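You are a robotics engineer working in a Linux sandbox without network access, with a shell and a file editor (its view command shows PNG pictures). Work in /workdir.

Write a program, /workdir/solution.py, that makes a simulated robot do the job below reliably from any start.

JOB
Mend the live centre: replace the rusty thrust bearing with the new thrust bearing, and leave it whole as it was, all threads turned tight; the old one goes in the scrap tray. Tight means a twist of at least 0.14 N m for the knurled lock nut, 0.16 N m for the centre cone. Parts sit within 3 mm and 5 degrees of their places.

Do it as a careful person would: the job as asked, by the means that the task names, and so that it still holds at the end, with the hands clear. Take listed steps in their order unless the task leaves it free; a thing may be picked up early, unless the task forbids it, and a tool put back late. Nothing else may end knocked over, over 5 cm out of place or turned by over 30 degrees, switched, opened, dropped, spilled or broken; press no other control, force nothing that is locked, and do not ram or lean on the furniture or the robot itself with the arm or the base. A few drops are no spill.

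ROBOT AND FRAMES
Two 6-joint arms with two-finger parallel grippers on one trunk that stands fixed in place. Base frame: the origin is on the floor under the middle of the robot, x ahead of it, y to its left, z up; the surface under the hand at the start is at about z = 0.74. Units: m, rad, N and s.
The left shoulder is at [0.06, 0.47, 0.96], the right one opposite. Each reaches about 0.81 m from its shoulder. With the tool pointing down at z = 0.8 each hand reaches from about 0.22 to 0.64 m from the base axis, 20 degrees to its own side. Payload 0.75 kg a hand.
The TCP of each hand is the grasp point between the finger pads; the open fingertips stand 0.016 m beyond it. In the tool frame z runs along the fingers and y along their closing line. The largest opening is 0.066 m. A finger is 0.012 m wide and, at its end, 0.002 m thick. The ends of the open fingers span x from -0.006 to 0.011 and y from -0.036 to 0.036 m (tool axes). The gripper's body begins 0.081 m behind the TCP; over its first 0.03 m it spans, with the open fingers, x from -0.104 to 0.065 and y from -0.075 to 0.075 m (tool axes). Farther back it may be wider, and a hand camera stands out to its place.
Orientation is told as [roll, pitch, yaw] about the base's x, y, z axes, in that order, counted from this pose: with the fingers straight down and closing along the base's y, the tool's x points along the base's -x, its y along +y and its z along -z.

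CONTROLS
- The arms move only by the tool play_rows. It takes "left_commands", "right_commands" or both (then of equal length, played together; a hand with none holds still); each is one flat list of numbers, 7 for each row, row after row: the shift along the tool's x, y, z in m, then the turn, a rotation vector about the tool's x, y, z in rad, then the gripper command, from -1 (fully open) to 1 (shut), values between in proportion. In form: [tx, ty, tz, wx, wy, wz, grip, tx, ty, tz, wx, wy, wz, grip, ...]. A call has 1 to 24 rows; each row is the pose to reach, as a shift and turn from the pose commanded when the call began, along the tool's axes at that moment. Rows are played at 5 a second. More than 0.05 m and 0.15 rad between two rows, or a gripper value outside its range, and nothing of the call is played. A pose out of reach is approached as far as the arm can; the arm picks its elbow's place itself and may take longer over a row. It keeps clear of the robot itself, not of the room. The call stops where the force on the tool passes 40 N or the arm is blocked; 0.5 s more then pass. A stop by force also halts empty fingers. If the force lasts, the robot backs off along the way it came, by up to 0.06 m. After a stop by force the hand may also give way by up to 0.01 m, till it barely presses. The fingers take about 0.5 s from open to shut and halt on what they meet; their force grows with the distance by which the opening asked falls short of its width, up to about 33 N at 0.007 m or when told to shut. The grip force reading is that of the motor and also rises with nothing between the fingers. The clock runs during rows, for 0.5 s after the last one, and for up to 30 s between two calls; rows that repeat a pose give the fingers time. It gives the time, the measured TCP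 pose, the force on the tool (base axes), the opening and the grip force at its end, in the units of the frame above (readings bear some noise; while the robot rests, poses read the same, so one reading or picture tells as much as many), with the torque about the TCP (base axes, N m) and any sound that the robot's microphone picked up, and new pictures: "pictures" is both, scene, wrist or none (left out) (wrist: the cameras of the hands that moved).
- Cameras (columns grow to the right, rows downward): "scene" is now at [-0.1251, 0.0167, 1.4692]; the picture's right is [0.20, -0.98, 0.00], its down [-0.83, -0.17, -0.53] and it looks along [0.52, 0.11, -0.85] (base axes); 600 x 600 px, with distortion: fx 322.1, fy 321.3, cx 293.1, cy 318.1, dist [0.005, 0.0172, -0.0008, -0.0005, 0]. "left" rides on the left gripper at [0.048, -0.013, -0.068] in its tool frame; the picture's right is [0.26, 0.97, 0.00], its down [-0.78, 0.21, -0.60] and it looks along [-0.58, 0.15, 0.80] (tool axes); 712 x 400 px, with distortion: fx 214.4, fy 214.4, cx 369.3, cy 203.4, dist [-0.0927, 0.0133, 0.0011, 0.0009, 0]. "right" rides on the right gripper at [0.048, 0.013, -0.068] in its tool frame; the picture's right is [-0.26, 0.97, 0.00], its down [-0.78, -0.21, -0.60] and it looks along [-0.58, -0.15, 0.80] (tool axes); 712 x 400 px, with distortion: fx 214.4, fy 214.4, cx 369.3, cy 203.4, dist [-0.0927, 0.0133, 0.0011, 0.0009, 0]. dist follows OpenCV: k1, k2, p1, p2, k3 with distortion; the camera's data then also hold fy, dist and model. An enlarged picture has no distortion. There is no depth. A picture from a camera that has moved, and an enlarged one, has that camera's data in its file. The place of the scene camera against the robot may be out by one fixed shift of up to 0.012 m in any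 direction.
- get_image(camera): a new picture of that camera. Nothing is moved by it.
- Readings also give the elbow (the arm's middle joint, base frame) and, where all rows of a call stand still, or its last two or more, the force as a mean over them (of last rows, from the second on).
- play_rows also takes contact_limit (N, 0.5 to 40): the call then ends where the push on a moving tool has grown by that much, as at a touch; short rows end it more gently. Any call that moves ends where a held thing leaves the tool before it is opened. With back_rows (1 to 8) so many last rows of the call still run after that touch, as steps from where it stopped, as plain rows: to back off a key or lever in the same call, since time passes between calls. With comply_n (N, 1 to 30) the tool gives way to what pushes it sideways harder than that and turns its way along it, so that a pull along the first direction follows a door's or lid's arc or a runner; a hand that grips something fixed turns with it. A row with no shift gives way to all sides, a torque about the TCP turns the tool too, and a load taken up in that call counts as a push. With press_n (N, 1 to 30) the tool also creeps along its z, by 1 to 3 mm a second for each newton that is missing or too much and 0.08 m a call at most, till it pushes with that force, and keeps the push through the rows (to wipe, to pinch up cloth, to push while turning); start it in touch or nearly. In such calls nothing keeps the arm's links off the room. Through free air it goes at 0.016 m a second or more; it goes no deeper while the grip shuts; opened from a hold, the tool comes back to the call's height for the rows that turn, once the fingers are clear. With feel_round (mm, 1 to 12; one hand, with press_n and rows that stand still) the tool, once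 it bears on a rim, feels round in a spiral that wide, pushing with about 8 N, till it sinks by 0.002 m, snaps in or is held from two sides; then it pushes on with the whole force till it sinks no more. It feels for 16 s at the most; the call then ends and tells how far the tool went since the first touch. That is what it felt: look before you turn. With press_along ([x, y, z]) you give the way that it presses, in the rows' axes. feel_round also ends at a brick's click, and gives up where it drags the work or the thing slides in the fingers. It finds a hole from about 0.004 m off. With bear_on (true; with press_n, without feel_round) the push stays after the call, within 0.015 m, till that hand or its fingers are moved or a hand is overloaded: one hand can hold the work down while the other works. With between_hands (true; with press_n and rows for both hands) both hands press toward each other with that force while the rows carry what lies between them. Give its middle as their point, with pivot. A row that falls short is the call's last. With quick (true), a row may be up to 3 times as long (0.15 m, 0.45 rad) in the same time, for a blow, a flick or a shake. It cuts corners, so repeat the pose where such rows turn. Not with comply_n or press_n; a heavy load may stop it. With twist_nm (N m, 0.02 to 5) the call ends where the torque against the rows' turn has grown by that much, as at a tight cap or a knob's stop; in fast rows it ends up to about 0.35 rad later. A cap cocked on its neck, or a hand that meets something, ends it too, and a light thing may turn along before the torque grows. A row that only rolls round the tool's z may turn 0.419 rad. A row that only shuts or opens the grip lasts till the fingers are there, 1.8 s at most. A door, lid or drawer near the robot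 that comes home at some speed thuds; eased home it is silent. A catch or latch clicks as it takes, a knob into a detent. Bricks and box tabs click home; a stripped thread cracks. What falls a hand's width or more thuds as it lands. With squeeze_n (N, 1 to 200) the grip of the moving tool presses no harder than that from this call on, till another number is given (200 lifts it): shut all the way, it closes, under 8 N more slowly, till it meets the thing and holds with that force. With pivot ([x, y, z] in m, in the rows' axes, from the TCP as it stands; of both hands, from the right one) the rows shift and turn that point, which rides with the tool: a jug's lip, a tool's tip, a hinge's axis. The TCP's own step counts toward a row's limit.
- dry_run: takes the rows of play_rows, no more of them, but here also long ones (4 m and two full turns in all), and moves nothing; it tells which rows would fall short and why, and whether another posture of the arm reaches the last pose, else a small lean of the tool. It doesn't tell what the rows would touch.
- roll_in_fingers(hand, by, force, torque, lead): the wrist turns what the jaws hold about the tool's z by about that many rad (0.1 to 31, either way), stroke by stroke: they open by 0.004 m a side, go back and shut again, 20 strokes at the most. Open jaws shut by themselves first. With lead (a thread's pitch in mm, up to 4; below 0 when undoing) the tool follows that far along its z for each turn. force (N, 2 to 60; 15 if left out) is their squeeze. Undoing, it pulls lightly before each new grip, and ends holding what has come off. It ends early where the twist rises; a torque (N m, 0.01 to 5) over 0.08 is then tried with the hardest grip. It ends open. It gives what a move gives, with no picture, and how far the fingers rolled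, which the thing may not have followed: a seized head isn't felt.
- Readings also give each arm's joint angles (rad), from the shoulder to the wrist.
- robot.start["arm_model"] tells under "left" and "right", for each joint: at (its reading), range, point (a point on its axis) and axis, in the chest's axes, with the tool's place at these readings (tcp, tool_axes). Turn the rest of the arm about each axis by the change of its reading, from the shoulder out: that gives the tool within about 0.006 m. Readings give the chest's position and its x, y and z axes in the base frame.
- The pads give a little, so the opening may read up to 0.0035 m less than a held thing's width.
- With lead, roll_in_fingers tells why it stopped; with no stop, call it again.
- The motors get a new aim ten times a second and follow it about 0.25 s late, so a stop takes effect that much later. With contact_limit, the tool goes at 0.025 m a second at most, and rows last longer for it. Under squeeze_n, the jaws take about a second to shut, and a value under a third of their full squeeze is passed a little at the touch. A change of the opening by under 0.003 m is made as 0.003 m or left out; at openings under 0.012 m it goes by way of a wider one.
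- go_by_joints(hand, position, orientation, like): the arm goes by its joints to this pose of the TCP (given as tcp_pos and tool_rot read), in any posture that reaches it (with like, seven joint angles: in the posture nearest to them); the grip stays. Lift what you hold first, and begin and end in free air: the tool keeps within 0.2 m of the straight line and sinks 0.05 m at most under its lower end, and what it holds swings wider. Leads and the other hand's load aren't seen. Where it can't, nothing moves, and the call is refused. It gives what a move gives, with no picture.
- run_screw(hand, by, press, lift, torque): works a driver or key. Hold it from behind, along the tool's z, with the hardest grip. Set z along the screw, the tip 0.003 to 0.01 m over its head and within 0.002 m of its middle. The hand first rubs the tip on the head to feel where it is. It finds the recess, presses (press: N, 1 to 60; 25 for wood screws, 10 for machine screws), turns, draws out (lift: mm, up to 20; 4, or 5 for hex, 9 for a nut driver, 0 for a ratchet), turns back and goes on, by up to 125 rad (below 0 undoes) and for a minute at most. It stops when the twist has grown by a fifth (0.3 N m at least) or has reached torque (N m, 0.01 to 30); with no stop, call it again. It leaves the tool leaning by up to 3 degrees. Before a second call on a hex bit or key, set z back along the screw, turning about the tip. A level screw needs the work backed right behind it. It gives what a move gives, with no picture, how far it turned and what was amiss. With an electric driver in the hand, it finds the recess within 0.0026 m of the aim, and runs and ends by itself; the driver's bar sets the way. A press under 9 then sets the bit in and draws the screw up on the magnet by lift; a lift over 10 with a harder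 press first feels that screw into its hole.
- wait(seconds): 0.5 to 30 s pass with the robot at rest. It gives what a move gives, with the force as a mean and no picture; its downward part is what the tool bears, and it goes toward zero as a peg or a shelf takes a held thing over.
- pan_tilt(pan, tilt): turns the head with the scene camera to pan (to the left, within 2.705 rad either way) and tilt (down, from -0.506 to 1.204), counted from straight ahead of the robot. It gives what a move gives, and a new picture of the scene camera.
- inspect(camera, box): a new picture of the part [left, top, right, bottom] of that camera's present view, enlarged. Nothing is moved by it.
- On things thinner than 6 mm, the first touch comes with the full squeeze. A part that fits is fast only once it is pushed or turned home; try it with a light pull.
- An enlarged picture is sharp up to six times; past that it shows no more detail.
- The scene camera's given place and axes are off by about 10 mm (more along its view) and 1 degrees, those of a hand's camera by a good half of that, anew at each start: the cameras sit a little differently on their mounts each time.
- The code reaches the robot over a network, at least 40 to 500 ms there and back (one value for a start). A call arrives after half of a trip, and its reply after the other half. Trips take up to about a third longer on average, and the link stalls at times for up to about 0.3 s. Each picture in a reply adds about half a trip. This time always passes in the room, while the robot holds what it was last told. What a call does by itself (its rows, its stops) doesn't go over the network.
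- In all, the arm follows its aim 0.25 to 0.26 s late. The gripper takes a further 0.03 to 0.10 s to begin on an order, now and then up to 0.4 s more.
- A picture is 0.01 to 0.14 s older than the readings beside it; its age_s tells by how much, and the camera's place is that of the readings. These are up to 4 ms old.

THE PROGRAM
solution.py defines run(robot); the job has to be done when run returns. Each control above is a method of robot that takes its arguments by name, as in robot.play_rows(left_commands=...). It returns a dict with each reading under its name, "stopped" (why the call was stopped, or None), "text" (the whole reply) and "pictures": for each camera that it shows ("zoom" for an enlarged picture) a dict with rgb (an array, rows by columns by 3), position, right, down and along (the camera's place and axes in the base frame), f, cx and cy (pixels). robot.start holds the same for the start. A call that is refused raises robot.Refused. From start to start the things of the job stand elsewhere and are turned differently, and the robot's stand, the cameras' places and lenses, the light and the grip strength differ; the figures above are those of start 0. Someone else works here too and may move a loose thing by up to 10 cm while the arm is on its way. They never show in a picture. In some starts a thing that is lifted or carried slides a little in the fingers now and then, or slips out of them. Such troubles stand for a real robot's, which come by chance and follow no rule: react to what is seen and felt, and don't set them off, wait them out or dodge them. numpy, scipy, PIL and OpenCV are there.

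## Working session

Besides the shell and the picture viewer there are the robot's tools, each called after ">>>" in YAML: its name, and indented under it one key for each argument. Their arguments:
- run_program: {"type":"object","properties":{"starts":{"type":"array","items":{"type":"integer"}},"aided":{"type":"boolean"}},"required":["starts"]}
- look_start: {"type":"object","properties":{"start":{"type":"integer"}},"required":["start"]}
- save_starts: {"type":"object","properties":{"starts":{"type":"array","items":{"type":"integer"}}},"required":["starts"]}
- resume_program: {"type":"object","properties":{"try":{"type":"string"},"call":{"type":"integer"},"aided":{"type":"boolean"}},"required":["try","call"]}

Start 0 reads:
t: 0.0
left_tcp_pos: [0.3343, 0.2509, 1.1148]
left_tool_rot: [0.009, 0.012, -0.002]
left_force: [-0.1, -0.2, -0.2]
left_ft_torque: [-0.01, -0.04, 0.03]
left_gripper_width: 0.0659
left_finger_force: 0.1
left_joint angles: [0.674, -0.002, 0.0, 1.391, 0.002, 1.768, 0.67]
left_elbow: [0.1059, 0.4331, 1.2598]
right_tcp_pos: [0.2811, -0.0654, 1.0654]
right_tool_rot: [-0.016, 0.009, 0.004]
right_force: [-0.2, 0.0, -0.4]
right_ft_torque: [0.02, -0.02, 0.02]
right_gripper_width: 0.0659
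right_finger_force: 0.2
right_joint angles: [1.072, 0.389, 0.0, 1.012, 0.0, 1.756, 1.066]
right_elbow: [0.141, -0.322, 1.2151]
chest position: [-0.0, -0.0001, 0.96]
chest axes: [[1.0, -0.0002, 0.0], [0.0002, 1.0, 0.0], [0.0, 0.0, 1.0]]
head pan, tilt: [0.201, 1.009]
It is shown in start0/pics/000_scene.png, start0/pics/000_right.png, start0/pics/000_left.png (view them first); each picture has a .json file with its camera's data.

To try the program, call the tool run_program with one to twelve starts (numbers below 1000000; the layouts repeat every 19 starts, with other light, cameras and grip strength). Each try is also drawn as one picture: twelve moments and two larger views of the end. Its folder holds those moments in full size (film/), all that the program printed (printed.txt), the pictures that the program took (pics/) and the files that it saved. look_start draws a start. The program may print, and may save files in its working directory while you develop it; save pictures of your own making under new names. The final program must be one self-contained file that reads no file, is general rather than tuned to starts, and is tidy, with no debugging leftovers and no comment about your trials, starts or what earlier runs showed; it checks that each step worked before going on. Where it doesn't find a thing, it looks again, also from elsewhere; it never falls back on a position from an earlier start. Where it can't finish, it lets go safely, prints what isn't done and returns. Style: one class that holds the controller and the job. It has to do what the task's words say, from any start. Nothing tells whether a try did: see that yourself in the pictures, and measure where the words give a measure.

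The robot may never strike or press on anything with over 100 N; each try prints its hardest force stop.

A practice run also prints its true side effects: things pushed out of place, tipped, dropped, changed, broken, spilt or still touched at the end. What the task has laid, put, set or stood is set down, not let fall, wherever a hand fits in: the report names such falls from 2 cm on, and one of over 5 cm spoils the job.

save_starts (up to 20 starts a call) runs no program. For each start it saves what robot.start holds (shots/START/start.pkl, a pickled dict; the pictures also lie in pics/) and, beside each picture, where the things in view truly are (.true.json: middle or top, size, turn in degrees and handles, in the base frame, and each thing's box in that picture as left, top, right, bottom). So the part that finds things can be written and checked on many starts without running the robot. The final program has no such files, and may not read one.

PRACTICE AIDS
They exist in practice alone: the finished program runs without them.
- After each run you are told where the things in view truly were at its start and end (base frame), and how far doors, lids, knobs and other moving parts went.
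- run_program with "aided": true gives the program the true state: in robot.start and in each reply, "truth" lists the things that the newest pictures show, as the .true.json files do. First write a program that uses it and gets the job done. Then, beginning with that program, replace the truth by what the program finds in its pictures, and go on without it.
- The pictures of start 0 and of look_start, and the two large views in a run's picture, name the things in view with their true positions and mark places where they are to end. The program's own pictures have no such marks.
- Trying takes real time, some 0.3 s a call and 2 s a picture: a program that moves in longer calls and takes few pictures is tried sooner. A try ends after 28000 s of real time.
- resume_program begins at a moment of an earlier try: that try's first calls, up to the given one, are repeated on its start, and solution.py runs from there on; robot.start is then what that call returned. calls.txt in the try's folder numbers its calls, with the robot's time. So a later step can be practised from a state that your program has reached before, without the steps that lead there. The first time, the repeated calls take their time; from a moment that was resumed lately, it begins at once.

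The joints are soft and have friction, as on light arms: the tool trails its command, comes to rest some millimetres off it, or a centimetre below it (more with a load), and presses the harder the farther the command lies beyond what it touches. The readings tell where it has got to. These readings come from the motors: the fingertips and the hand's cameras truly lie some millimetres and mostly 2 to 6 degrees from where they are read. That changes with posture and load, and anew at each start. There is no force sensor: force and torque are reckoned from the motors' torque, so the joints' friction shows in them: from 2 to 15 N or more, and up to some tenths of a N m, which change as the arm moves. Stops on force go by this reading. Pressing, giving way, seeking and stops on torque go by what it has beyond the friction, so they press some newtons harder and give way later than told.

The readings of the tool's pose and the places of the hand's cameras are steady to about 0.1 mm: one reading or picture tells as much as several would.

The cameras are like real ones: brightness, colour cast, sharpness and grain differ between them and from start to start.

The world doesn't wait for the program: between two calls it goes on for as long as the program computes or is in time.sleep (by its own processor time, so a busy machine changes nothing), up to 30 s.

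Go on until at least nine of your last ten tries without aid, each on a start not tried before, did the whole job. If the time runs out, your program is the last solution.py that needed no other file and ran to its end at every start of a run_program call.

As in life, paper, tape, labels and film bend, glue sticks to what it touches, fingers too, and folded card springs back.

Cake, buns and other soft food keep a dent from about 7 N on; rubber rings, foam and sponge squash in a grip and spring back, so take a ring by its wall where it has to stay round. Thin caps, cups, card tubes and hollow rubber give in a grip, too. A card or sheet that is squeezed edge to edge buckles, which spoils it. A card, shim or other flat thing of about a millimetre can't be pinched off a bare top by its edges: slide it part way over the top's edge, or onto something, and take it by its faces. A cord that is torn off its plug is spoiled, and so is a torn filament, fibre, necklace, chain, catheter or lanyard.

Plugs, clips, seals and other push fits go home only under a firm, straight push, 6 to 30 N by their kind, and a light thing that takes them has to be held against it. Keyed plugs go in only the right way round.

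```bash
cd /workdir; ls -laR . | head -50; cat start0/pics/*.json; nproc; free -g; python3 -V
```

```text
.:
total 16
drwxr-xr-x  4 agent agent 4096 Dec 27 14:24 .
drwxr-xr-x 22 root  root  4096 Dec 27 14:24 ..
drwxr-xr-x  2 agent agent 4096 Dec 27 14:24 pics
drwxr-xr-x  3 agent agent 4096 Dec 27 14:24 start0

./pics:
total 8
drwxr-xr-x 2 agent agent 4096 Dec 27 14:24 .
drwxr-xr-x 4 agent agent 4096 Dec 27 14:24 ..

./start0:
total 12
drwxr-xr-x 3 agent agent 4096 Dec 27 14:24 .
drwxr-xr-x 4 agent agent 4096 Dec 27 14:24 ..
drwxr-xr-x 2 agent agent 4096 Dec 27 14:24 pics

./start0/pics:
total 1100
drwxr-xr-x 2 agent agent   4096 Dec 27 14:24 .
drwxr-xr-x 3 agent agent   4096 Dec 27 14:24 ..
-rw-r--r-- 1 agent agent    275 Jan  1  1970 000_left.json
-rw-r--r-- 1 agent agent 311667 Jan  1  1970 000_left.png
-rw-r--r-- 1 agent agent    277 Jan  1  1970 000_right.json
-rw-r--r-- 1 agent agent 364074 Jan  1  1970 000_right.png
-rw-r--r-- 1 agent agent    277 Jan  1  1970 000_scene.json
-rw-r--r-- 1 agent agent 423959 Jan  1  1970 000_scene.png
{"position": [0.2878, 0.2376, 1.1825], "right": [-0.2547, 0.967, 0.0122], "down": [0.7824, 0.1986, 0.5902], "along": [0.5682, 0.1599, -0.8072], "f": 214.4, "cx": 369.3, "cy": 203.4, "fy": 214.4, "dist": [-0.0927, 0.0133, 0.0011, 0.0009, 0], "model": "radial", "age_s": 0.049}{"position": [0.234, -0.0519, 1.1342], "right": [0.2512, 0.9679, -0.0149], "down": [0.7809, -0.1935, 0.5939], "along": [0.5718, -0.1608, -0.8044], "f": 214.4, "cx": 369.3, "cy": 203.4, "fy": 214.4, "dist": [-0.0927, 0.0133, 0.0011, 0.0009, 0], "model": "radial", "age_s": 0.04}{"position": [-0.1251, 0.0167, 1.4692], "right": [0.1998, -0.9798, 0.0], "down": [-0.8292, -0.1691, -0.5328], "along": [0.5221, 0.1065, -0.8462], "f": 322.1, "cx": 293.1, "cy": 318.1, "fy": 321.3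, "dist": [0.005, 0.0172, -0.0008, -0.0005, 0], "model": "radial", "age_s": 0.014}2
               total        used        free      shared  buff/cache   available
Mem:               3           0           3           0           0           3
Swap:              0           0           0
Python 3.13.15
```

View /workdir/start0/pics/000_scene.png

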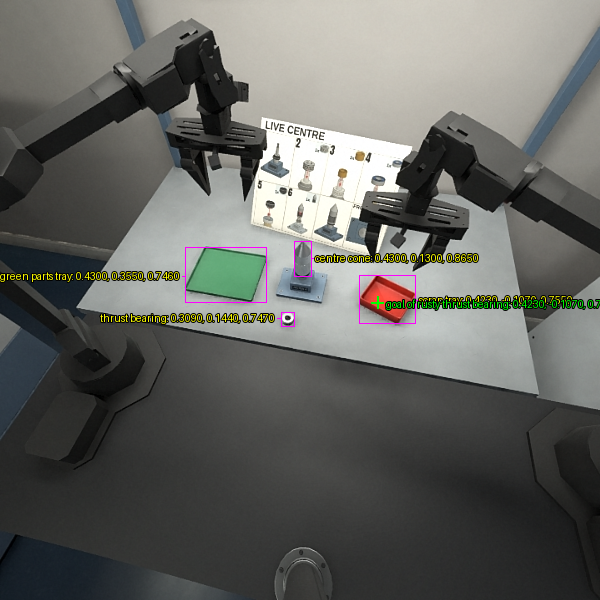

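View /workdir/start0/pics/000_right.png

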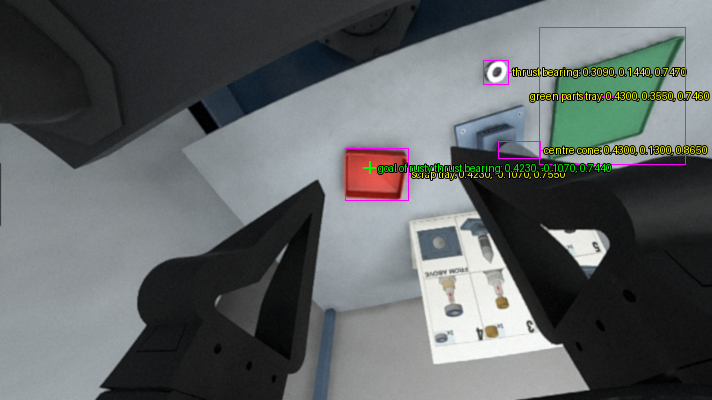

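View /workdir/start0/pics/000_left.png

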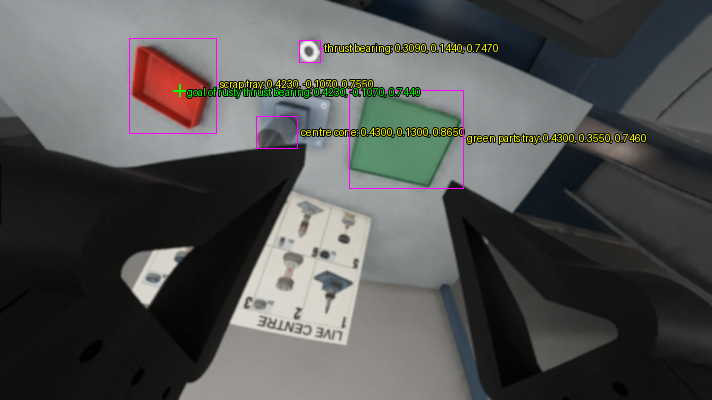

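>>> save_starts:
  starts: [0,1,2,3,4,5,6,7,8,9,10,11,12,13,14,15,16,17,18]

```text
shots/0: start.pkl, pics/000_scene.true.json, pics/000_right.true.json, pics/000_left.true.json
shots/1: start.pkl, pics/000_scene.true.json, pics/000_right.true.json, pics/000_left.true.json
shots/2: start.pkl, pics/000_scene.true.json, pics/000_right.true.json, pics/000_left.true.json
shots/3: start.pkl, pics/000_scene.true.json, pics/000_right.true.json, pics/000_left.true.json
shots/4: start.pkl, pics/000_scene.true.json, pics/000_right.true.json, pics/000_left.true.json
shots/5: start.pkl, pics/000_scene.true.json, pics/000_right.true.json, pics/000_left.true.json
shots/6: start.pkl, pics/000_scene.true.json, pics/000_right.true.json, pics/000_left.true.json
shots/7: start.pkl, pics/000_scene.true.json, pics/000_right.true.json, pics/000_left.true.json
shots/8: start.pkl, pics/000_scene.true.json, pics/000_right.true.json, pics/000_left.true.json
shots/9: start.pkl, pics/000_scene.true.json, pics/000_right.true.json, pics/000_left.true.json
shots/10: start.pkl, pics/000_scene.true.json, pics/000_right.true.json, pics/000_left.true.json
shots/11: start.pkl, pics/000_scene.true.json, pics/000_right.true.json, pics/000_left.true.json
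shots/12: start.pkl, pics/000_scene.true.json, pics/000_right.true.json, pics/000_left.true.json
shots/13: start.pkl, pics/000_scene.true.json, pics/000_right.true.json, pics/000_left.true.json
shots/14: start.pkl, pics/000_scene.true.json, pics/000_right.true.json, pics/000_left.true.json
shots/15: start.pkl, pics/000_scene.true.json, pics/000_right.true.json, pics/000_left.true.json
shots/16: start.pkl, pics/000_scene.true.json, pics/000_right.true.json, pics/000_left.true.json
shots/17: start.pkl, pics/000_scene.true.json, pics/000_right.true.json, pics/000_left.true.json
shots/18: start.pkl, pics/000_scene.true.json, pics/000_right.true.json, pics/000_left.true.json
```

```bash
cd /workdir; cat > solution.py <<'E'
import numpy as np
def run(robot):
    s=robot.start
    print({k:(v if k not in('pictures',) else list(v)) for k,v in s.items()})
    r=robot.inspect(camera='scene',box=[245,110,425,270])
    print(r['text'])
    r=robot.inspect(camera='scene',box=[255,130,355,230])
    r=robot.inspect(camera='scene',box=[255,170,355,270])
    r=robot.inspect(camera='scene',box=[320,130,420,230])
    r=robot.inspect(camera='scene',box=[250,235,350,335])
    print({k:(v if k!='rgb' else v.shape) for k,v in r['pictures']['zoom'].items()})
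E
```

```text
(no output)
```

>>> run_program:
  starts: [0]
  aided: true

```text
start 0: the program ran to its end; ended at 1 s after 5 calls; force stops 0; side effects: none; picture: runs/002_start0/film.png
truly, at the start (base frame, m): thrust bearing middle [0.309, 0.144, 0.747], turned 104.0 degrees; centre cone middle [0.43, 0.13, 0.865], turned -90.0 degrees; scrap tray top [0.423, -0.107, 0.744], turned 67.0 degrees; scrap tray middle [0.423, -0.107, 0.755], turned 67.0 degrees; green parts tray middle [0.43, 0.355, 0.746], turned -90.0 degrees
truly, at the end (base frame, m): thrust bearing middle [0.309, 0.144, 0.747], turned 104.0 degrees; centre cone middle [0.43, 0.13, 0.865], turned -90.0 degrees; scrap tray top [0.423, -0.107, 0.744], turned 67.0 degrees; scrap tray middle [0.423, -0.107, 0.755], turned 67.0 degrees; green parts tray middle [0.43, 0.355, 0.746], turned -90.0 degrees
, 0.747], 'size': [0.032, 0.032, 0.015], 'yaw': 104.0, 'tilt': 0, 'foot_top_z': [0.74, 0.755]}, {'name': 'centre cone', 'centre': [0.43, 0.13, 0.865], 'size': [0.042, 0.042, 0.104], 'yaw': -90.0, 'tilt': 0, 'foot_top_z': [0.813, 0.917]}, {'name': 'scrap tray', 'top': [0.423, -0.107, 0.744], 'size': [0.104, 0.084], 'yaw': 67.0}, {'name': 'scrap tray', 'centre': [0.423, -0.107, 0.755], 'size': [0.12, 0.1, 0.03], 'yaw': 67.0, 'tilt': 0, 'foot_top_z': [0.74, 0.77]}, {'name': 'green parts tray', 'centre': [0.43, 0.355, 0.746], 'size': [0.2, 0.17, 0.012], 'yaw': -90.0, 'tilt': 0, 'foot_top_z': [0.74, 0.752]}], 'pictures': ['scene', 'right', 'left'], 'arm_model': {'left': {'at': [0.67317, -0.00209, 0.0, 1.3905, 0.0014, 1.76784, 0.67073], 'range': [[-3.05433, 3.05433], [-1.81514, 1.22173], [0.0, 0.0], [0.03491, 3.10669], [-3.05433, 3.05433], [-1.8326, 2.19911], [-3.05433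, 3.05433]], 'point': [[0.06, 0.47, -0.048], [0.06, 0.47, 0.0], [0.06, 0.47, 0.0], [0.1061, 0.4333, 0.3001], [0.2598, 0.3106, 0.3364], [0.3367, 0.2493, 0.3545], [0.3354, 0.2502, 0.2498]], 'axis': [[0.0, 0.0, -1.0], [0.6235, 0.7818, 0.0], [0.0, 0.0, 0.0], [0.6235, 0.7818, 0.0], [-0.7689, 0.6132, -0.1814], [0.6237, 0.7817, -0.0013], [0.0123, -0.0081, 0.9999]], 'slides': [False, False, False, False, False, False, False], 'tcp': [0.3344, 0.2509, 0.1548], 'tool_axes': [[-0.9999, 0.0018, 0.0115], [0.0019, 1.0, 0.0081], [-0.0115, 0.0081, -0.9999]]}, 'right': {'at': [1.07093, 0.38956, 0.0, 1.01316, 0.0007, 1.7565, 1.06605], 'range': [[-3.05433, 3.05433], [-1.81514, 1.22173], [0.0, 0.0], [0.03491, 3.10669], [-3.05433, 3.05433], [-1.8326, 2.19911], [-3.05433, 3.05433]], 'point': [[0.06, -0.47, -0.0481], [0.06, -0.47, 0.0], [0.06, -0.47, 0.0], [0.141, -0.3217, 0.2549], [0.2355, -0.1486, 0.2884], [0.2828, -0.0621, 0.3051], [0.2819, -0.0637, 0.2004]], 'axis': [[0.0, 0.0, 1.0], [-0.8776, 0.4794, 0.0], [0.0, 0.0, 0.0], [-0.8776, 0.4794, 0.0], [0.4726, 0.8652, 0.1674], [-0.8777, 0.4793, 0.0007], [-0.009, -0.0151, -0.9998]], 'slides': [False, False, False, False, False, False, False], 'tcp': [0.2811, -0.0651, 0.1054], 'tool_axes': [[-1.0, -0.0041, 0.0083], [-0.0042, 0.9999, -0.015], [-0.0082, -0.0151, -0.9999]]}}}
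3.34 times; it has an f, cx and cy of its own
{'position': array([-0.1251,  0.0167,  1.4692]), 'right': array([ 0.2   , -0.9798,  0.    ]), 'down': array([-0.8291, -0.1693, -0.5328]), 'along': array([ 0.522 ,  0.1066, -0.8462]), 'f': 1928.6, 'cx': 258.6, 'cy': 498.3, 'age_s': 0.034, 'rgb': (600, 600, 3)}
```

```bash
cd /workdir; ls -R runs | head -50; cat runs/002_start0/printed.txt | head -c 3500; echo; cat runs/002_start0/calls.txt; ls -R shots/0; cat shots/0/pics/000_scene.true.json
```

```text
runs:
002_start0

runs/002_start0:
calls.txt
film
film.png
pics
printed.txt
solution.py

runs/002_start0/film:
00_0s.png
01_0s.png
02_0s.png
03_0s.png
04_0s.png
05_0s.png
06_1s.png
07_1s.png
08_1s.png
09_1s.png
10_1s.png
11_1s.png

runs/002_start0/pics:
000_left.json
000_left.png
000_right.json
000_right.png
000_scene.json
000_scene.png
001_zoom.json
001_zoom.png
002_zoom.json
002_zoom.png
003_zoom.json
003_zoom.png
004_zoom.json
004_zoom.png
005_zoom.json
005_zoom.png
{'stopped': None, 'text': 't: 0.0\nleft_tcp_pos: [0.3343, 0.2509, 1.1148]\nleft_tool_rot: [0.009, 0.012, -0.002]\nleft_force: [-0.1, -0.2, -0.2]\nleft_ft_torque: [-0.01, -0.04, 0.03]\nleft_gripper_width: 0.0659\nleft_finger_force: 0.1\nleft_joint angles: [0.674, -0.002, 0.0, 1.391, 0.002, 1.768, 0.67]\nleft_elbow: [0.1059, 0.4331, 1.2598]\nright_tcp_pos: [0.2811, -0.0654, 1.0654]\nright_tool_rot: [-0.016, 0.009, 0.004]\nright_force: [-0.2, 0.0, -0.4]\nright_ft_torque: [0.02, -0.02, 0.02]\nright_gripper_width: 0.0659\nright_finger_force: 0.2\nright_joint angles: [1.072, 0.389, 0.0, 1.012, 0.0, 1.756, 1.066]\nright_elbow: [0.141, -0.322, 1.2151]\nchest position: [-0.0, -0.0001, 0.96]\nchest axes: [[1.0, -0.0002, 0.0], [0.0002, 1.0, 0.0], [0.0, 0.0, 1.0]]\nhead pan, tilt: [0.201, 1.009]', 't': 0.0, 'left_tcp_pos':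 [0.3343, 0.2509, 1.1148], 'left_tool_rot': [0.009, 0.012, -0.002], 'left_force': [-0.1, -0.2, -0.2], 'left_ft_torque': [-0.01, -0.04, 0.03], 'left_gripper_width': 0.0659, 'left_finger_force': 0.1, 'left_joint angles': [0.674, -0.002, 0.0, 1.391, 0.002, 1.768, 0.67], 'left_elbow': [0.1059, 0.4331, 1.2598], 'right_tcp_pos': [0.2811, -0.0654, 1.0654], 'right_tool_rot': [-0.016, 0.009, 0.004], 'right_force': [-0.2, 0.0, -0.4], 'right_ft_torque': [0.02, -0.02, 0.02], 'right_gripper_width': 0.0659, 'right_finger_force': 0.2, 'right_joint angles': [1.072, 0.389, 0.0, 1.012, 0.0, 1.756, 1.066], 'right_elbow': [0.141, -0.322, 1.2151], 'chest position': [-0.0, -0.0001, 0.96], 'chest axes': [[1.0, -0.0002, 0.0], [0.0002, 1.0, 0.0], [0.0, 0.0, 1.0]], 'head pan, tilt': [0.201, 1.009], 'truth': [{'name': 'thrust bearing', 'centre': [0.309, 0.144, 0.747], 'size': [0.032, 0.032, 0.015], 'yaw': 104.0, 'tilt': 0, 'foot_top_z': [0.74, 0.755]}, {'name': 'centre cone', 'centre': [0.43, 0.13, 0.865], 'size': [0.042, 0.042, 0.104], 'yaw': -90.0, 'tilt': 0, 'foot_top_z': [0.813, 0.917]}, {'name': 'scrap tray', 'top': [0.423, -0.107, 0.744], 'size': [0.104, 0.084], 'yaw': 67.0}, {'name': 'scrap tray', 'centre': [0.423, -0.107, 0.755], 'size': [0.12, 0.1, 0.03], 'yaw': 67.0, 'tilt': 0, 'foot_top_z': [0.74, 0.77]}, {'name': 'green parts tray', 'centre': [0.43, 0.355, 0.746], 'size': [0.2, 0.17, 0.012], 'yaw': -90.0, 'tilt': 0, 'foot_top_z': [0.74, 0.752]}], 'pictures': ['scene', 'right', 'left'], 'arm_model': {'left': {'at': [0.67317, -0.00209, 0.0, 1.3905, 0.0014, 1.76784, 0.67073], 'range': [[-3.05433, 3.05433], [-1.81514, 1.22173], [0.0, 0.0], [0.03491, 3.10669], [-3.05433, 3.05433], [-1.8326, 2.19911], [-3.05433, 3.05433]], 'point': [[0.06, 0.47, -0.048], [0.06, 0.47, 0.0], [0.06, 0.47, 0.0],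 [0.1061, 0.4333, 0.3001], [0.2598, 0.3106, 0.3364], [0.3367, 0.2493, 0.3545], [0.3354, 0.2502, 0.2498]], 'axis': [[0.0, 0.0, -1.0], [0.6235, 0.7818, 0.0], [0.0, 0.0, 0.0], [0.6235, 0.7818, 0.0], [-0.7689, 0.6132, -0.1814], [0.6237, 0.7817, -0.0013], [0.0123, -0.0081, 0.9999]], 'slides': [False, False, False, False, False, False, False], 'tcp': [0.3344, 0.2509, 0.1548], 'tool_axes': [[-0.9999, 0.0018, 0.0115], [0.0019, 1.0, 0.0081], [-0.0115, 0.0081, -0.9999]]}, 'right': {'at': [1.07093, 0.38956, 0.0, 1.01316, 0.0007, 1.7565, 1.06605], 'range': [[-3.05433, 3.05433], [-1.81514, 1.22173], [0.0, 0.0], [0.03491, 3.10669], [-3.05433, 3.05433], [-1.8326, 2.19911], [-3.05433, 3.05433]], 'point': [[0.06, -0.47, -0.0481], [0.06, -0.47, 0.0], [0.06, -0.47, 0.0], [0.141, -0.3217, 0.2549], [0.2355, -0.1486, 0.2884], [0.2828, -0.0621, 0.3051], [0.2819, -0.0637, 0.2004]], 'axis'
1 0.1 s inspect
2 0.3 s inspect
3 0.4 s inspect
4 0.5 s inspect
5 0.7 s inspect
shots/0:
pics
start.pkl

shots/0/pics:
000_left.json
000_left.png
000_left.true.json
000_right.json
000_right.png
000_right.true.json
000_scene.json
000_scene.png
000_scene.true.json
{"time_s": 0.0, "things": [{"name": "thrust bearing", "centre": [0.309, 0.144, 0.747], "size": [0.032, 0.032, 0.015], "yaw": 104.0, "tilt": 0, "foot_top_z": [0.74, 0.755], "box": [281, 312, 294, 326]}, {"name": "centre cone", "centre": [0.43, 0.13, 0.865], "size": [0.042, 0.042, 0.104], "yaw": -90.0, "tilt": 0, "foot_top_z": [0.813, 0.917], "box": [294, 241, 311, 276]}, {"name": "scrap tray", "top": [0.423, -0.107, 0.744], "size": [0.104, 0.084], "yaw": 67.0}, {"name": "scrap tray", "centre": [0.423, -0.107, 0.755], "size": [0.12, 0.1, 0.03], "yaw": 67.0, "tilt": 0, "foot_top_z": [0.74, 0.77], "box": [359, 275, 415, 323]}, {"name": "green parts tray",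 "centre": [0.43, 0.355, 0.746], "size": [0.2, 0.17, 0.012], "yaw": -90.0, "tilt": 0, "foot_top_z": [0.74, 0.752], "box": [185, 247, 266, 302]}]}
```

View /workdir/runs/002_start0/pics/001_zoom.png

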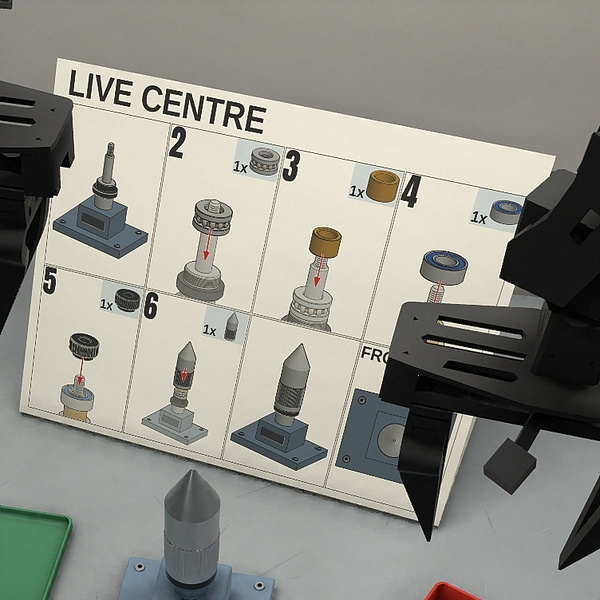

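View /workdir/runs/002_start0/pics/002_zoom.png

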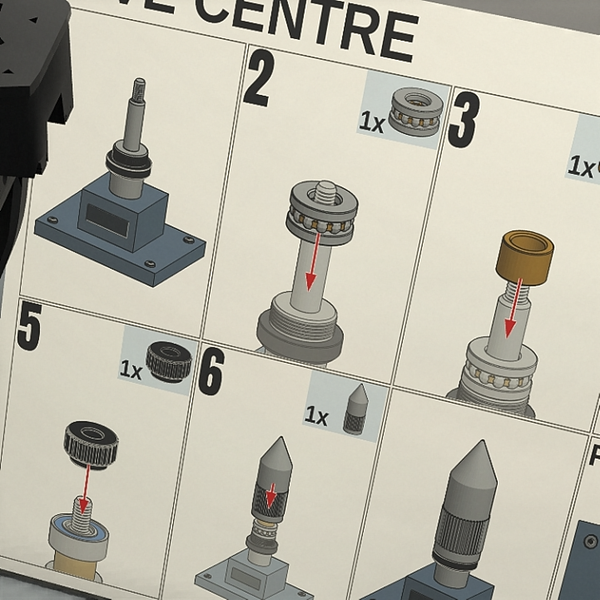

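View /workdir/runs/002_start0/pics/003_zoom.png

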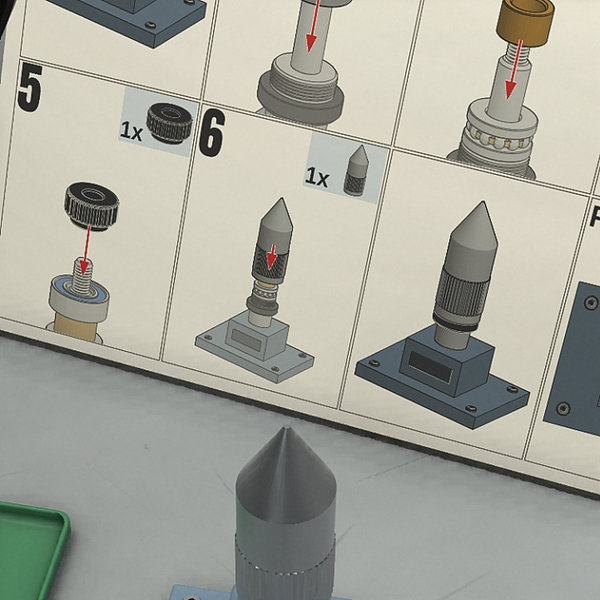

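View /workdir/runs/002_start0/pics/004_zoom.png

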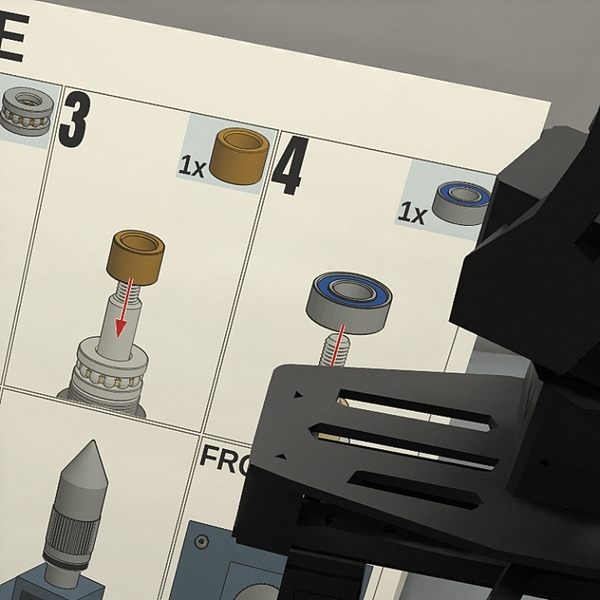

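View /workdir/runs/002_start0/pics/005_zoom.png

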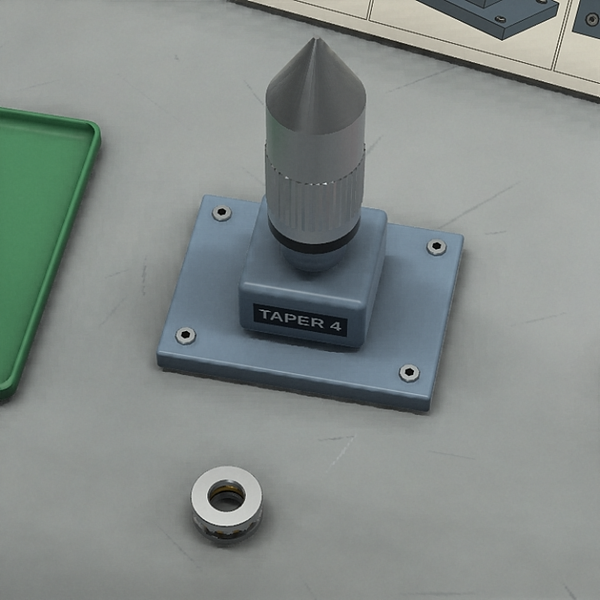

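View /workdir/runs/002_start0/film.png

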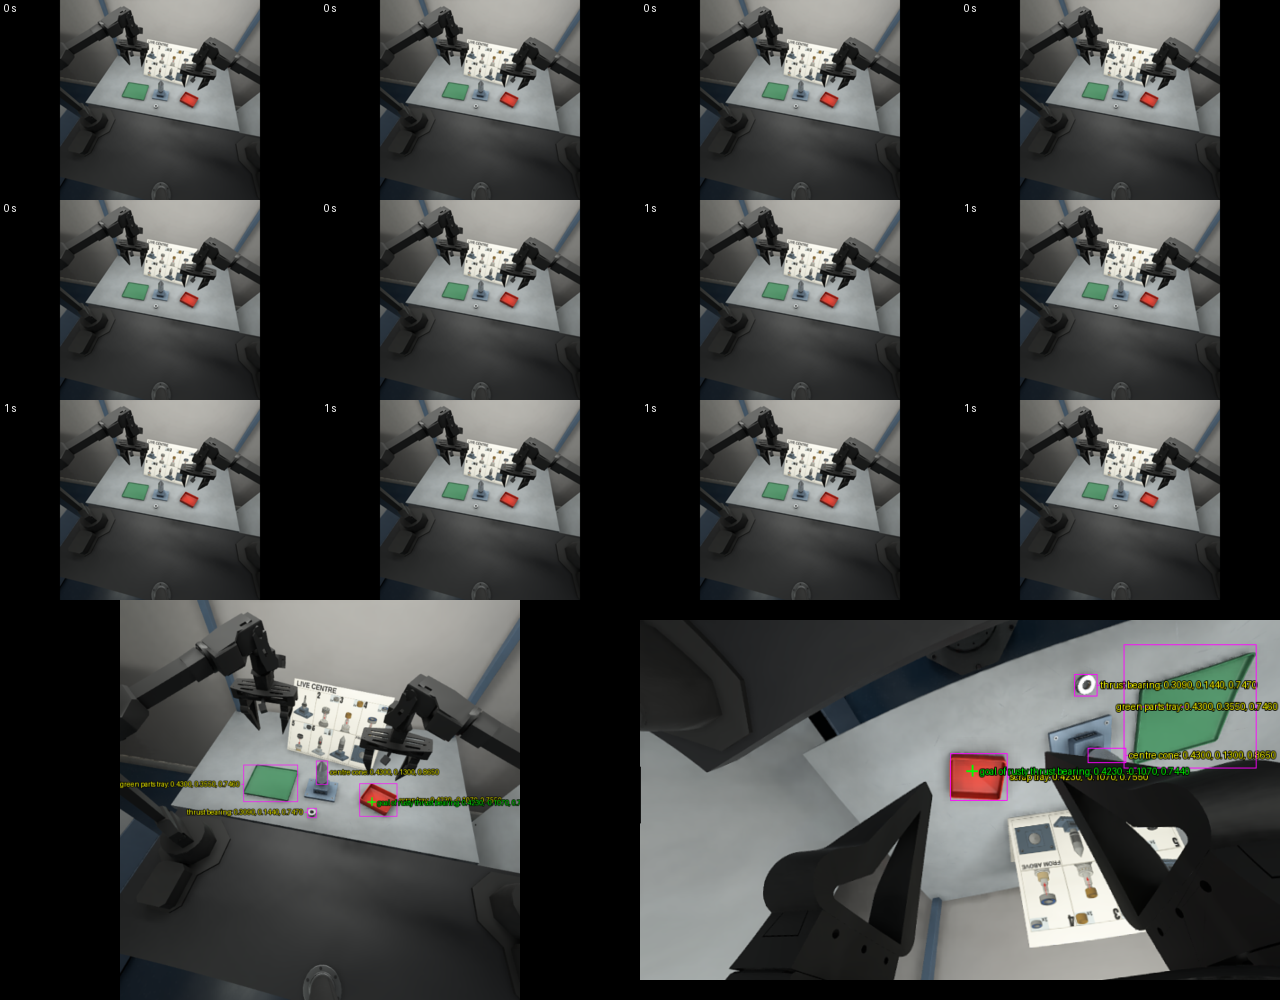

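```bash
cd /workdir; cat > /tmp/a.py <<'E'
import json,pickle,numpy as np
from PIL import Image
ims=[]
for s in range(19):
    d=pickle.load(open(f'shots/{s}/start.pkl','rb'))
    th={}
    for c in('scene','left','right'):
        for t in json.load(open(f'shots/{s}/pics/000_{c}.true.json'))['things']:
            if 'centre' in t: th[t['name']]=t
    print(s,d['left_tcp_pos'],d['right_tcp_pos'],d['head pan, tilt'],d['chest position'],d['left_tool_rot'],d['right_tool_rot'])
    for n,t in th.items(): print('    ',n,t['centre'],t['size'],t['yaw'],t['foot_top_z'])
    ims.append(d['pictures']['scene']['rgb'])
    p=d['pictures']['scene'];print('    ',p['position'],p['f'],p['cx'],p['cy'],p.get('dist'), d['pictures']['left']['f'],d['pictures']['left']['cx'],d['pictures']['left']['cy'])
ims.append(ims[0]*0)
W=np.vstack([np.hstack([np.array(Image.fromarray(i).resize((400,400))) for i in ims[r*5:r*5+5]]) for r in range(4)])
Image.fromarray(W).save('/tmp/all.png')
E
python3 /tmp/a.py
```

```text
0 [0.3343, 0.2509, 1.1148] [0.2811, -0.0654, 1.0654] [0.201, 1.009] [-0.0, -0.0001, 0.96] [0.009, 0.012, -0.002] [-0.016, 0.009, 0.004]
     thrust bearing [0.309, 0.144, 0.747] [0.032, 0.032, 0.015] 104.0 [0.74, 0.755]
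     centre cone [0.43, 0.13, 0.865] [0.042, 0.042, 0.104] -90.0 [0.813, 0.917]
     scrap tray [0.423, -0.107, 0.755] [0.12, 0.1, 0.03] 67.0 [0.74, 0.77]
     green parts tray [0.43, 0.355, 0.746] [0.2, 0.17, 0.012] -90.0 [0.74, 0.752]
     [-0.1251  0.0167  1.4692] 322.1 293.1 318.1 [ 0.005   0.0172 -0.0008 -0.0005  0.    ] 214.4 369.3 203.4
1 [0.2945, 0.1957, 1.141] [0.285, -0.0406, 1.0658] [0.01, 0.829] [-0.0001, -0.0, 0.9599] [0.01, 0.011, -0.003] [-0.012, 0.009, 0.005]
     thrust bearing [0.507, 0.067, 0.747] [0.032, 0.032, 0.015] 124.0 [0.74, 0.755]
     centre cone [0.43, 0.18, 0.865] [0.042, 0.042, 0.104] -90.0 [0.813, 0.917]
     scrap tray [0.357, 0.044, 0.755] [0.12, 0.1, 0.03] 9.0 [0.74, 0.77]
     [-1.0940e-01  1.1000e-03  1.4856e+00] 278.0 293.1 318.1 [ 0.005   0.0172 -0.0008 -0.0005  0.    ] 214.4 369.3 203.4
2 [0.3083, 0.1737, 1.1248] [0.2795, -0.0705, 1.0656] [-0.089, 0.995] [0.0001, -0.0002, 0.9601] [0.009, 0.011, -0.004] [-0.016, 0.007, 0.005]
     thrust bearing [0.536, 0.045, 0.747] [0.032, 0.032, 0.015] -177.0 [0.74, 0.755]
     centre cone [0.43, 0.13, 0.865] [0.042, 0.042, 0.104] -90.0 [0.813, 0.917]
     scrap tray [0.445, -0.087, 0.755] [0.12, 0.1, 0.03] -126.0 [0.74, 0.77]
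     green parts tray [0.43, 0.355, 0.746] [0.2, 0.17, 0.012] -90.0 [0.74, 0.752]
     [-0.1225 -0.0076  1.4705] 230.4 293.1 318.1 [ 0.005   0.0172 -0.0008 -0.0005  0.    ] 214.4 369.3 203.4
3 [0.3902, 0.2577, 1.0665] [0.2863, -0.0339, 1.0657] [0.051, 0.838] [-0.0, -0.0001, 0.9601] [0.007, 0.014, -0.002] [-0.014, 0.007, 0.004]
     thrust bearing [0.546, 0.111, 0.747] [0.032, 0.032, 0.015] 99.0 [0.74, 0.755]
     centre cone [0.48, 0.18, 0.865] [0.042, 0.042, 0.104] -90.0 [0.813, 0.917]
     scrap tray [0.451, -0.072, 0.755] [0.12, 0.1, 0.03] 47.0 [0.74, 0.77]
     green parts tray [0.48, 0.405, 0.746] [0.2, 0.17, 0.012] -90.0 [0.74, 0.752]
     [-0.1102  0.005   1.4847] 318.4 293.1 318.1 [ 0.005   0.0172 -0.0008 -0.0005  0.    ] 214.4 369.3 203.4
4 [0.3443, 0.237, 1.067] [0.2758, -0.0852, 1.066] [0.4, 1.0] [-0.0, 0.0, 0.96] [0.007, 0.011, -0.004] [-0.016, 0.007, 0.003]
     thrust bearing [0.393, -0.002, 0.747] [0.032, 0.032, 0.015] 77.0 [0.74, 0.755]
     centre cone [0.48, 0.18, 0.865] [0.042, 0.042, 0.104] -90.0 [0.813, 0.917]
     green parts tray [0.48, 0.405, 0.746] [0.2, 0.17, 0.012] -90.0 [0.74, 0.752]
     scrap tray [0.505, 0.004, 0.755] [0.12, 0.1, 0.03] 2.0 [0.74, 0.77]
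     [-0.1293  0.0329  1.47  ] 250.7 293.1 318.1 [ 0.005   0.0172 -0.0008 -0.0005  0.    ] 214.4 369.3 203.4
5 [0.33, 0.2563, 1.0673] [0.2842, -0.0488, 1.0652] [0.333, 1.011] [0.0001, 0.0002, 0.96] [0.007, 0.012, -0.002] [-0.016, 0.009, 0.004]
     thrust bearing [0.267, 0.001, 0.747] [0.032, 0.032, 0.015] 56.0 [0.74, 0.755]
     centre cone [0.33, 0.18, 0.865] [0.042, 0.042, 0.104] -90.0 [0.813, 0.917]
     scrap tray [0.41, -0.09, 0.755] [0.12, 0.1, 0.03] -90.0 [0.74, 0.77]
     green parts tray [0.33, 0.405, 0.746] [0.2, 0.17, 0.012] -90.0 [0.74, 0.752]
     leaflet [0.603, 0.24, 0.873] [0.42, 0.193, 0.265] -97.0 [0.74, 1.005]
     [-0.1282  0.0274  1.469 ] 257.6 293.1 318.1 [ 0.005   0.0172 -0.0008 -0.0005  0.    ] 214.4 369.3 203.4
6 [0.3569, 0.2164, 1.0669] [0.283, -0.0545, 1.0662] [0.079, 0.698] [0.0001, -0.0, 0.96] [0.01, 0.009, -0.002] [-0.012, 0.008, 0.005]
     thrust bearing [0.375, 0.024, 0.747] [0.032, 0.032, 0.015] -145.0 [0.74, 0.755]
     centre cone [0.48, 0.13, 0.865] [0.042, 0.042, 0.104] -90.0 [0.813, 0.917]
     green parts tray [0.48, 0.355, 0.746] [0.2, 0.17, 0.012] -90.0 [0.74, 0.752]
     scrap tray [0.54, -0.005, 0.755] [0.12, 0.1, 0.03] -68.0 [0.74, 0.77]
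     [-0.1016  0.0083  1.4988] 273.8 293.1 318.1 [ 0.005   0.0172 -0.0008 -0.0005  0.    ] 214.4 369.3 203.4
7 [0.2692, 0.1045, 1.0905] [0.2742, -0.0886, 1.0664] [0.087, 0.939] [-0.0001, 0.0002, 0.96] [0.012, 0.009, -0.005] [-0.012, 0.005, 0.003]
     thrust bearing [0.324, -0.084, 0.747] [0.032, 0.032, 0.015] 8.0 [0.74, 0.755]
     centre cone [0.38, 0.13, 0.865] [0.042, 0.042, 0.104] -90.0 [0.813, 0.917]
     scrap tray [0.46, -0.14, 0.755] [0.12, 0.1, 0.03] -90.0 [0.74, 0.77]
     green parts tray [0.38, 0.355, 0.746] [0.2, 0.17, 0.012] -90.0 [0.74, 0.752]
     [-0.1181  0.0078  1.4752] 305.4 293.1 318.1 [ 0.005   0.0172 -0.0008 -0.0005  0.    ] 214.4 369.3 203.4
8 [0.2656, 0.1144, 1.1186] [0.2741, -0.0892, 1.0659] [0.161, 0.962] [0.0, -0.0, 0.9601] [0.014, 0.009, -0.004] [-0.012, 0.007, 0.002]
     thrust bearing [0.397, -0.098, 0.747] [0.032, 0.032, 0.015] 93.0 [0.74, 0.755]
     centre cone [0.43, 0.13, 0.865] [0.042, 0.042, 0.104] -90.0 [0.813, 0.917]
     scrap tray [0.51, -0.14, 0.755] [0.12, 0.1, 0.03] -90.0 [0.74, 0.77]
     [-0.1206  0.0141  1.4733] 311.6 293.1 318.1 [ 0.005   0.0172 -0.0008 -0.0005  0.    ] 214.4 369.3 203.4
9 [0.2814, 0.2151, 1.1444] [0.2751, -0.086, 1.066] [-0.052, 0.887] [-0.0001, -0.0, 0.9601] [0.011, 0.007, 0.0] [-0.014, 0.009, 0.005]
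     thrust bearing [0.322, -0.042, 0.747] [0.032, 0.032, 0.015] 42.0 [0.74, 0.755]
     centre cone [0.33, 0.18, 0.865] [0.042, 0.042, 0.104] -90.0 [0.813, 0.917]
     scrap tray [0.41, -0.09, 0.755] [0.12, 0.1, 0.03] -90.0 [0.74, 0.77]
     green parts tray [0.33, 0.405, 0.746] [0.2, 0.17, 0.012] -90.0 [0.74, 0.752]
     [-0.1138 -0.0048  1.48  ] 235.8 293.1 318.1 [ 0.005   0.0172 -0.0008 -0.0005  0.    ] 214.4 369.3 203.4
10 [0.3189, 0.7248, 1.0559] [0.2696, -0.103, 1.0669] [0.183, 0.979] [0.0001, 0.0001, 0.9599] [-0.019, 0.021, 0.004] [-0.012, 0.005, 0.005]
     thrust bearing [0.597, -0.028, 0.747] [0.032, 0.032, 0.015] -42.0 [0.74, 0.755]
     centre cone [0.48, 0.08, 0.865] [0.042, 0.042, 0.104] -90.0 [0.813, 0.917]
     scrap tray [0.448, -0.077, 0.755] [0.12, 0.1, 0.03] -58.0 [0.74, 0.77]
     [-0.1223  0.0157  1.4718] 282.9 293.1 318.1 [ 0.005   0.0172 -0.0008 -0.0005  0.    ] 214.4 369.3 203.4
11 [0.3444, 0.2365, 1.0669] [0.273, -0.0931, 1.066] [-0.152, 0.897] [0.0001, 0.0, 0.9601] [0.01, 0.012, -0.002] [-0.012, 0.007, -0.003]
     thrust bearing [0.483, 0.02, 0.747] [0.032, 0.032, 0.015] -93.0 [0.74, 0.755]
     centre cone [0.48, 0.18, 0.865] [0.042, 0.042, 0.104] -90.0 [0.813, 0.917]
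     green parts tray [0.48, 0.405, 0.746] [0.2, 0.17, 0.012] -90.0 [0.74, 0.752]
     scrap tray [0.56, -0.09, 0.755] [0.12, 0.1, 0.03] -90.0 [0.74, 0.77]
     [-0.1154 -0.014   1.4792] 229.7 293.1 318.1 [ 0.005   0.0172 -0.0008 -0.0005  0.    ] 214.4 369.3 203.4
12 [0.3503, 0.228, 1.0671] [0.2817, -0.0587, 1.066] [0.003, 0.883] [-0.0001, -0.0001, 0.9601] [0.009, 0.011, -0.003] [-0.014, 0.009, 0.003]
     thrust bearing [0.356, 0.005, 0.747] [0.032, 0.032, 0.015] -160.0 [0.74, 0.755]
     centre cone [0.38, 0.18, 0.865] [0.042, 0.042, 0.104] -90.0 [0.813, 0.917]
     scrap tray [0.46, -0.09, 0.755] [0.12, 0.1, 0.03] -90.0 [0.74, 0.77]
     green parts tray [0.38, 0.405, 0.746] [0.2, 0.17, 0.012] -90.0 [0.74, 0.752]
     [-1.1340e-01  4.0000e-04  1.4804e+00] 234.9 293.1 318.1 [ 0.005   0.0172 -0.0008 -0.0005  0.    ] 214.4 369.3 203.4
13 [0.3198, 0.1506, 1.0666] [0.2696, -0.103, 1.0664] [-0.147, 0.894] [0.0001, 0.0001, 0.9599] [0.012, 0.009, -0.004] [-0.014, 0.007, 0.004]
     thrust bearing [0.337, 0.014, 0.747] [0.032, 0.032, 0.015] 38.0 [0.74, 0.755]
     centre cone [0.33, 0.13, 0.865] [0.042, 0.042, 0.104] -90.0 [0.813, 0.917]
     scrap tray [0.41, -0.14, 0.755] [0.12, 0.1, 0.03] -90.0 [0.74, 0.77]
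     leaflet [0.598, 0.162, 0.873] [0.42, 0.193, 0.265] -94.0 [0.74, 1.005]
     green parts tray [0.33, 0.355, 0.746] [0.2, 0.17, 0.012] -90.0 [0.74, 0.752]
     [-0.1151 -0.0136  1.4795] 305.0 293.1 318.1 [ 0.005   0.0172 -0.0008 -0.0005  0.    ] 214.4 369.3 203.4
14 [0.3047, 0.18, 1.0668] [0.2864, -0.0314, 1.0653] [0.11, 1.103] [0.0, -0.0002, 0.9599] [0.012, 0.009, -0.002] [-0.016, 0.007, 0.005]
     thrust bearing [0.335, 0.042, 0.747] [0.032, 0.032, 0.015] -30.0 [0.74, 0.755]
     centre cone [0.33, 0.18, 0.865] [0.042, 0.042, 0.104] -90.0 [0.813, 0.917]
     scrap tray [0.41, -0.09, 0.755] [0.12, 0.1, 0.03] -90.0 [0.74, 0.77]
     leaflet [0.572, 0.223, 0.873] [0.42, 0.193, 0.265] -89.0 [0.74, 1.005]
     green parts tray [0.33, 0.405, 0.746] [0.2, 0.17, 0.012] -90.0 [0.74, 0.752]
     [-0.1323  0.0082  1.4618] 287.2 293.1 318.1 [ 0.005   0.0172 -0.0008 -0.0005  0.    ] 214.4 369.3 203.4
15 [0.3066, 0.1765, 1.0667] [0.2822, -0.0571, 1.0657] [0.281, 1.035] [0.0, -0.0001, 0.9601] [0.012, 0.009, -0.002] [-0.014, 0.007, 0.003]
     thrust bearing [0.276, -0.078, 0.747] [0.032, 0.032, 0.015] 112.0 [0.74, 0.755]
     centre cone [0.33, 0.18, 0.865] [0.042, 0.042, 0.104] -90.0 [0.813, 0.917]
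     scrap tray [0.41, -0.09, 0.755] [0.12, 0.1, 0.03] -90.0 [0.74, 0.77]
     leaflet [0.627, 0.177, 0.873] [0.42, 0.193, 0.265] -86.0 [0.74, 1.005]
     green parts tray [0.33, 0.405, 0.746] [0.2, 0.17, 0.012] -90.0 [0.74, 0.752]
     [-0.1289  0.0226  1.4671] 311.0 293.1 318.1 [ 0.005   0.0172 -0.0008 -0.0005  0.    ] 214.4 369.3 203.4
16 [0.3248, 0.264, 1.1274] [0.2887, -0.0126, 1.0651] [0.019, 0.901] [0.0, 0.0001, 0.96] [0.009, 0.009, -0.002] [-0.016, 0.007, 0.004]
     thrust bearing [0.331, 0.101, 0.747] [0.032, 0.032, 0.015] 45.0 [0.74, 0.755]
     centre cone [0.43, 0.18, 0.865] [0.042, 0.042, 0.104] -90.0 [0.813, 0.917]
     scrap tray [0.476, 0.018, 0.755] [0.12, 0.1, 0.03] 5.0 [0.74, 0.77]
     green parts tray [0.43, 0.405, 0.746] [0.2, 0.17, 0.012] -90.0 [0.74, 0.752]
     [-0.1146  0.0017  1.4788] 263.4 293.1 318.1 [ 0.005   0.0172 -0.0008 -0.0005  0.    ] 214.4 369.3 203.4
17 [0.2931, 0.1985, 1.0981] [0.2863, -0.0393, 1.0651] [0.358, 0.979] [-0.0001, 0.0002, 0.96] [0.01, 0.008, -0.003] [-0.016, 0.009, 0.004]
     thrust bearing [0.521, 0.161, 0.747] [0.032, 0.032, 0.015] 39.0 [0.74, 0.755]
     centre cone [0.43, 0.18, 0.865] [0.042, 0.042, 0.104] -90.0 [0.813, 0.917]
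     scrap tray [0.488, 0.03, 0.755] [0.12, 0.1, 0.03] 47.0 [0.74, 0.77]
     green parts tray [0.43, 0.405, 0.746] [0.2, 0.17, 0.012] -90.0 [0.74, 0.752]
     [-0.1264  0.0302  1.4718] 237.4 293.1 318.1 [ 0.005   0.0172 -0.0008 -0.0005  0.    ] 214.4 369.3 203.4
18 [0.2906, 0.3014, 1.1709] [0.2887, -0.0138, 1.0649] [-0.093, 1.138] [0.0, -0.0, 0.9603] [0.007, 0.01, -0.002] [-0.016, 0.009, 0.005]
     thrust bearing [0.46, 0.153, 0.747] [0.032, 0.032, 0.015] 50.0 [0.74, 0.755]
     centre cone [0.33, 0.18, 0.865] [0.042, 0.042, 0.104] -90.0 [0.813, 0.917]
     scrap tray [0.387, 0.047, 0.755] [0.12, 0.1, 0.03] -91.0 [0.74, 0.77]
     green parts tray [0.33, 0.405, 0.746] [0.2, 0.17, 0.012] -90.0 [0.74, 0.752]
     [-0.1355 -0.0067  1.4593] 252.0 293.1 318.1 [ 0.005   0.0172 -0.0008 -0.0005  0.    ] 214.4 369.3 203.4
```

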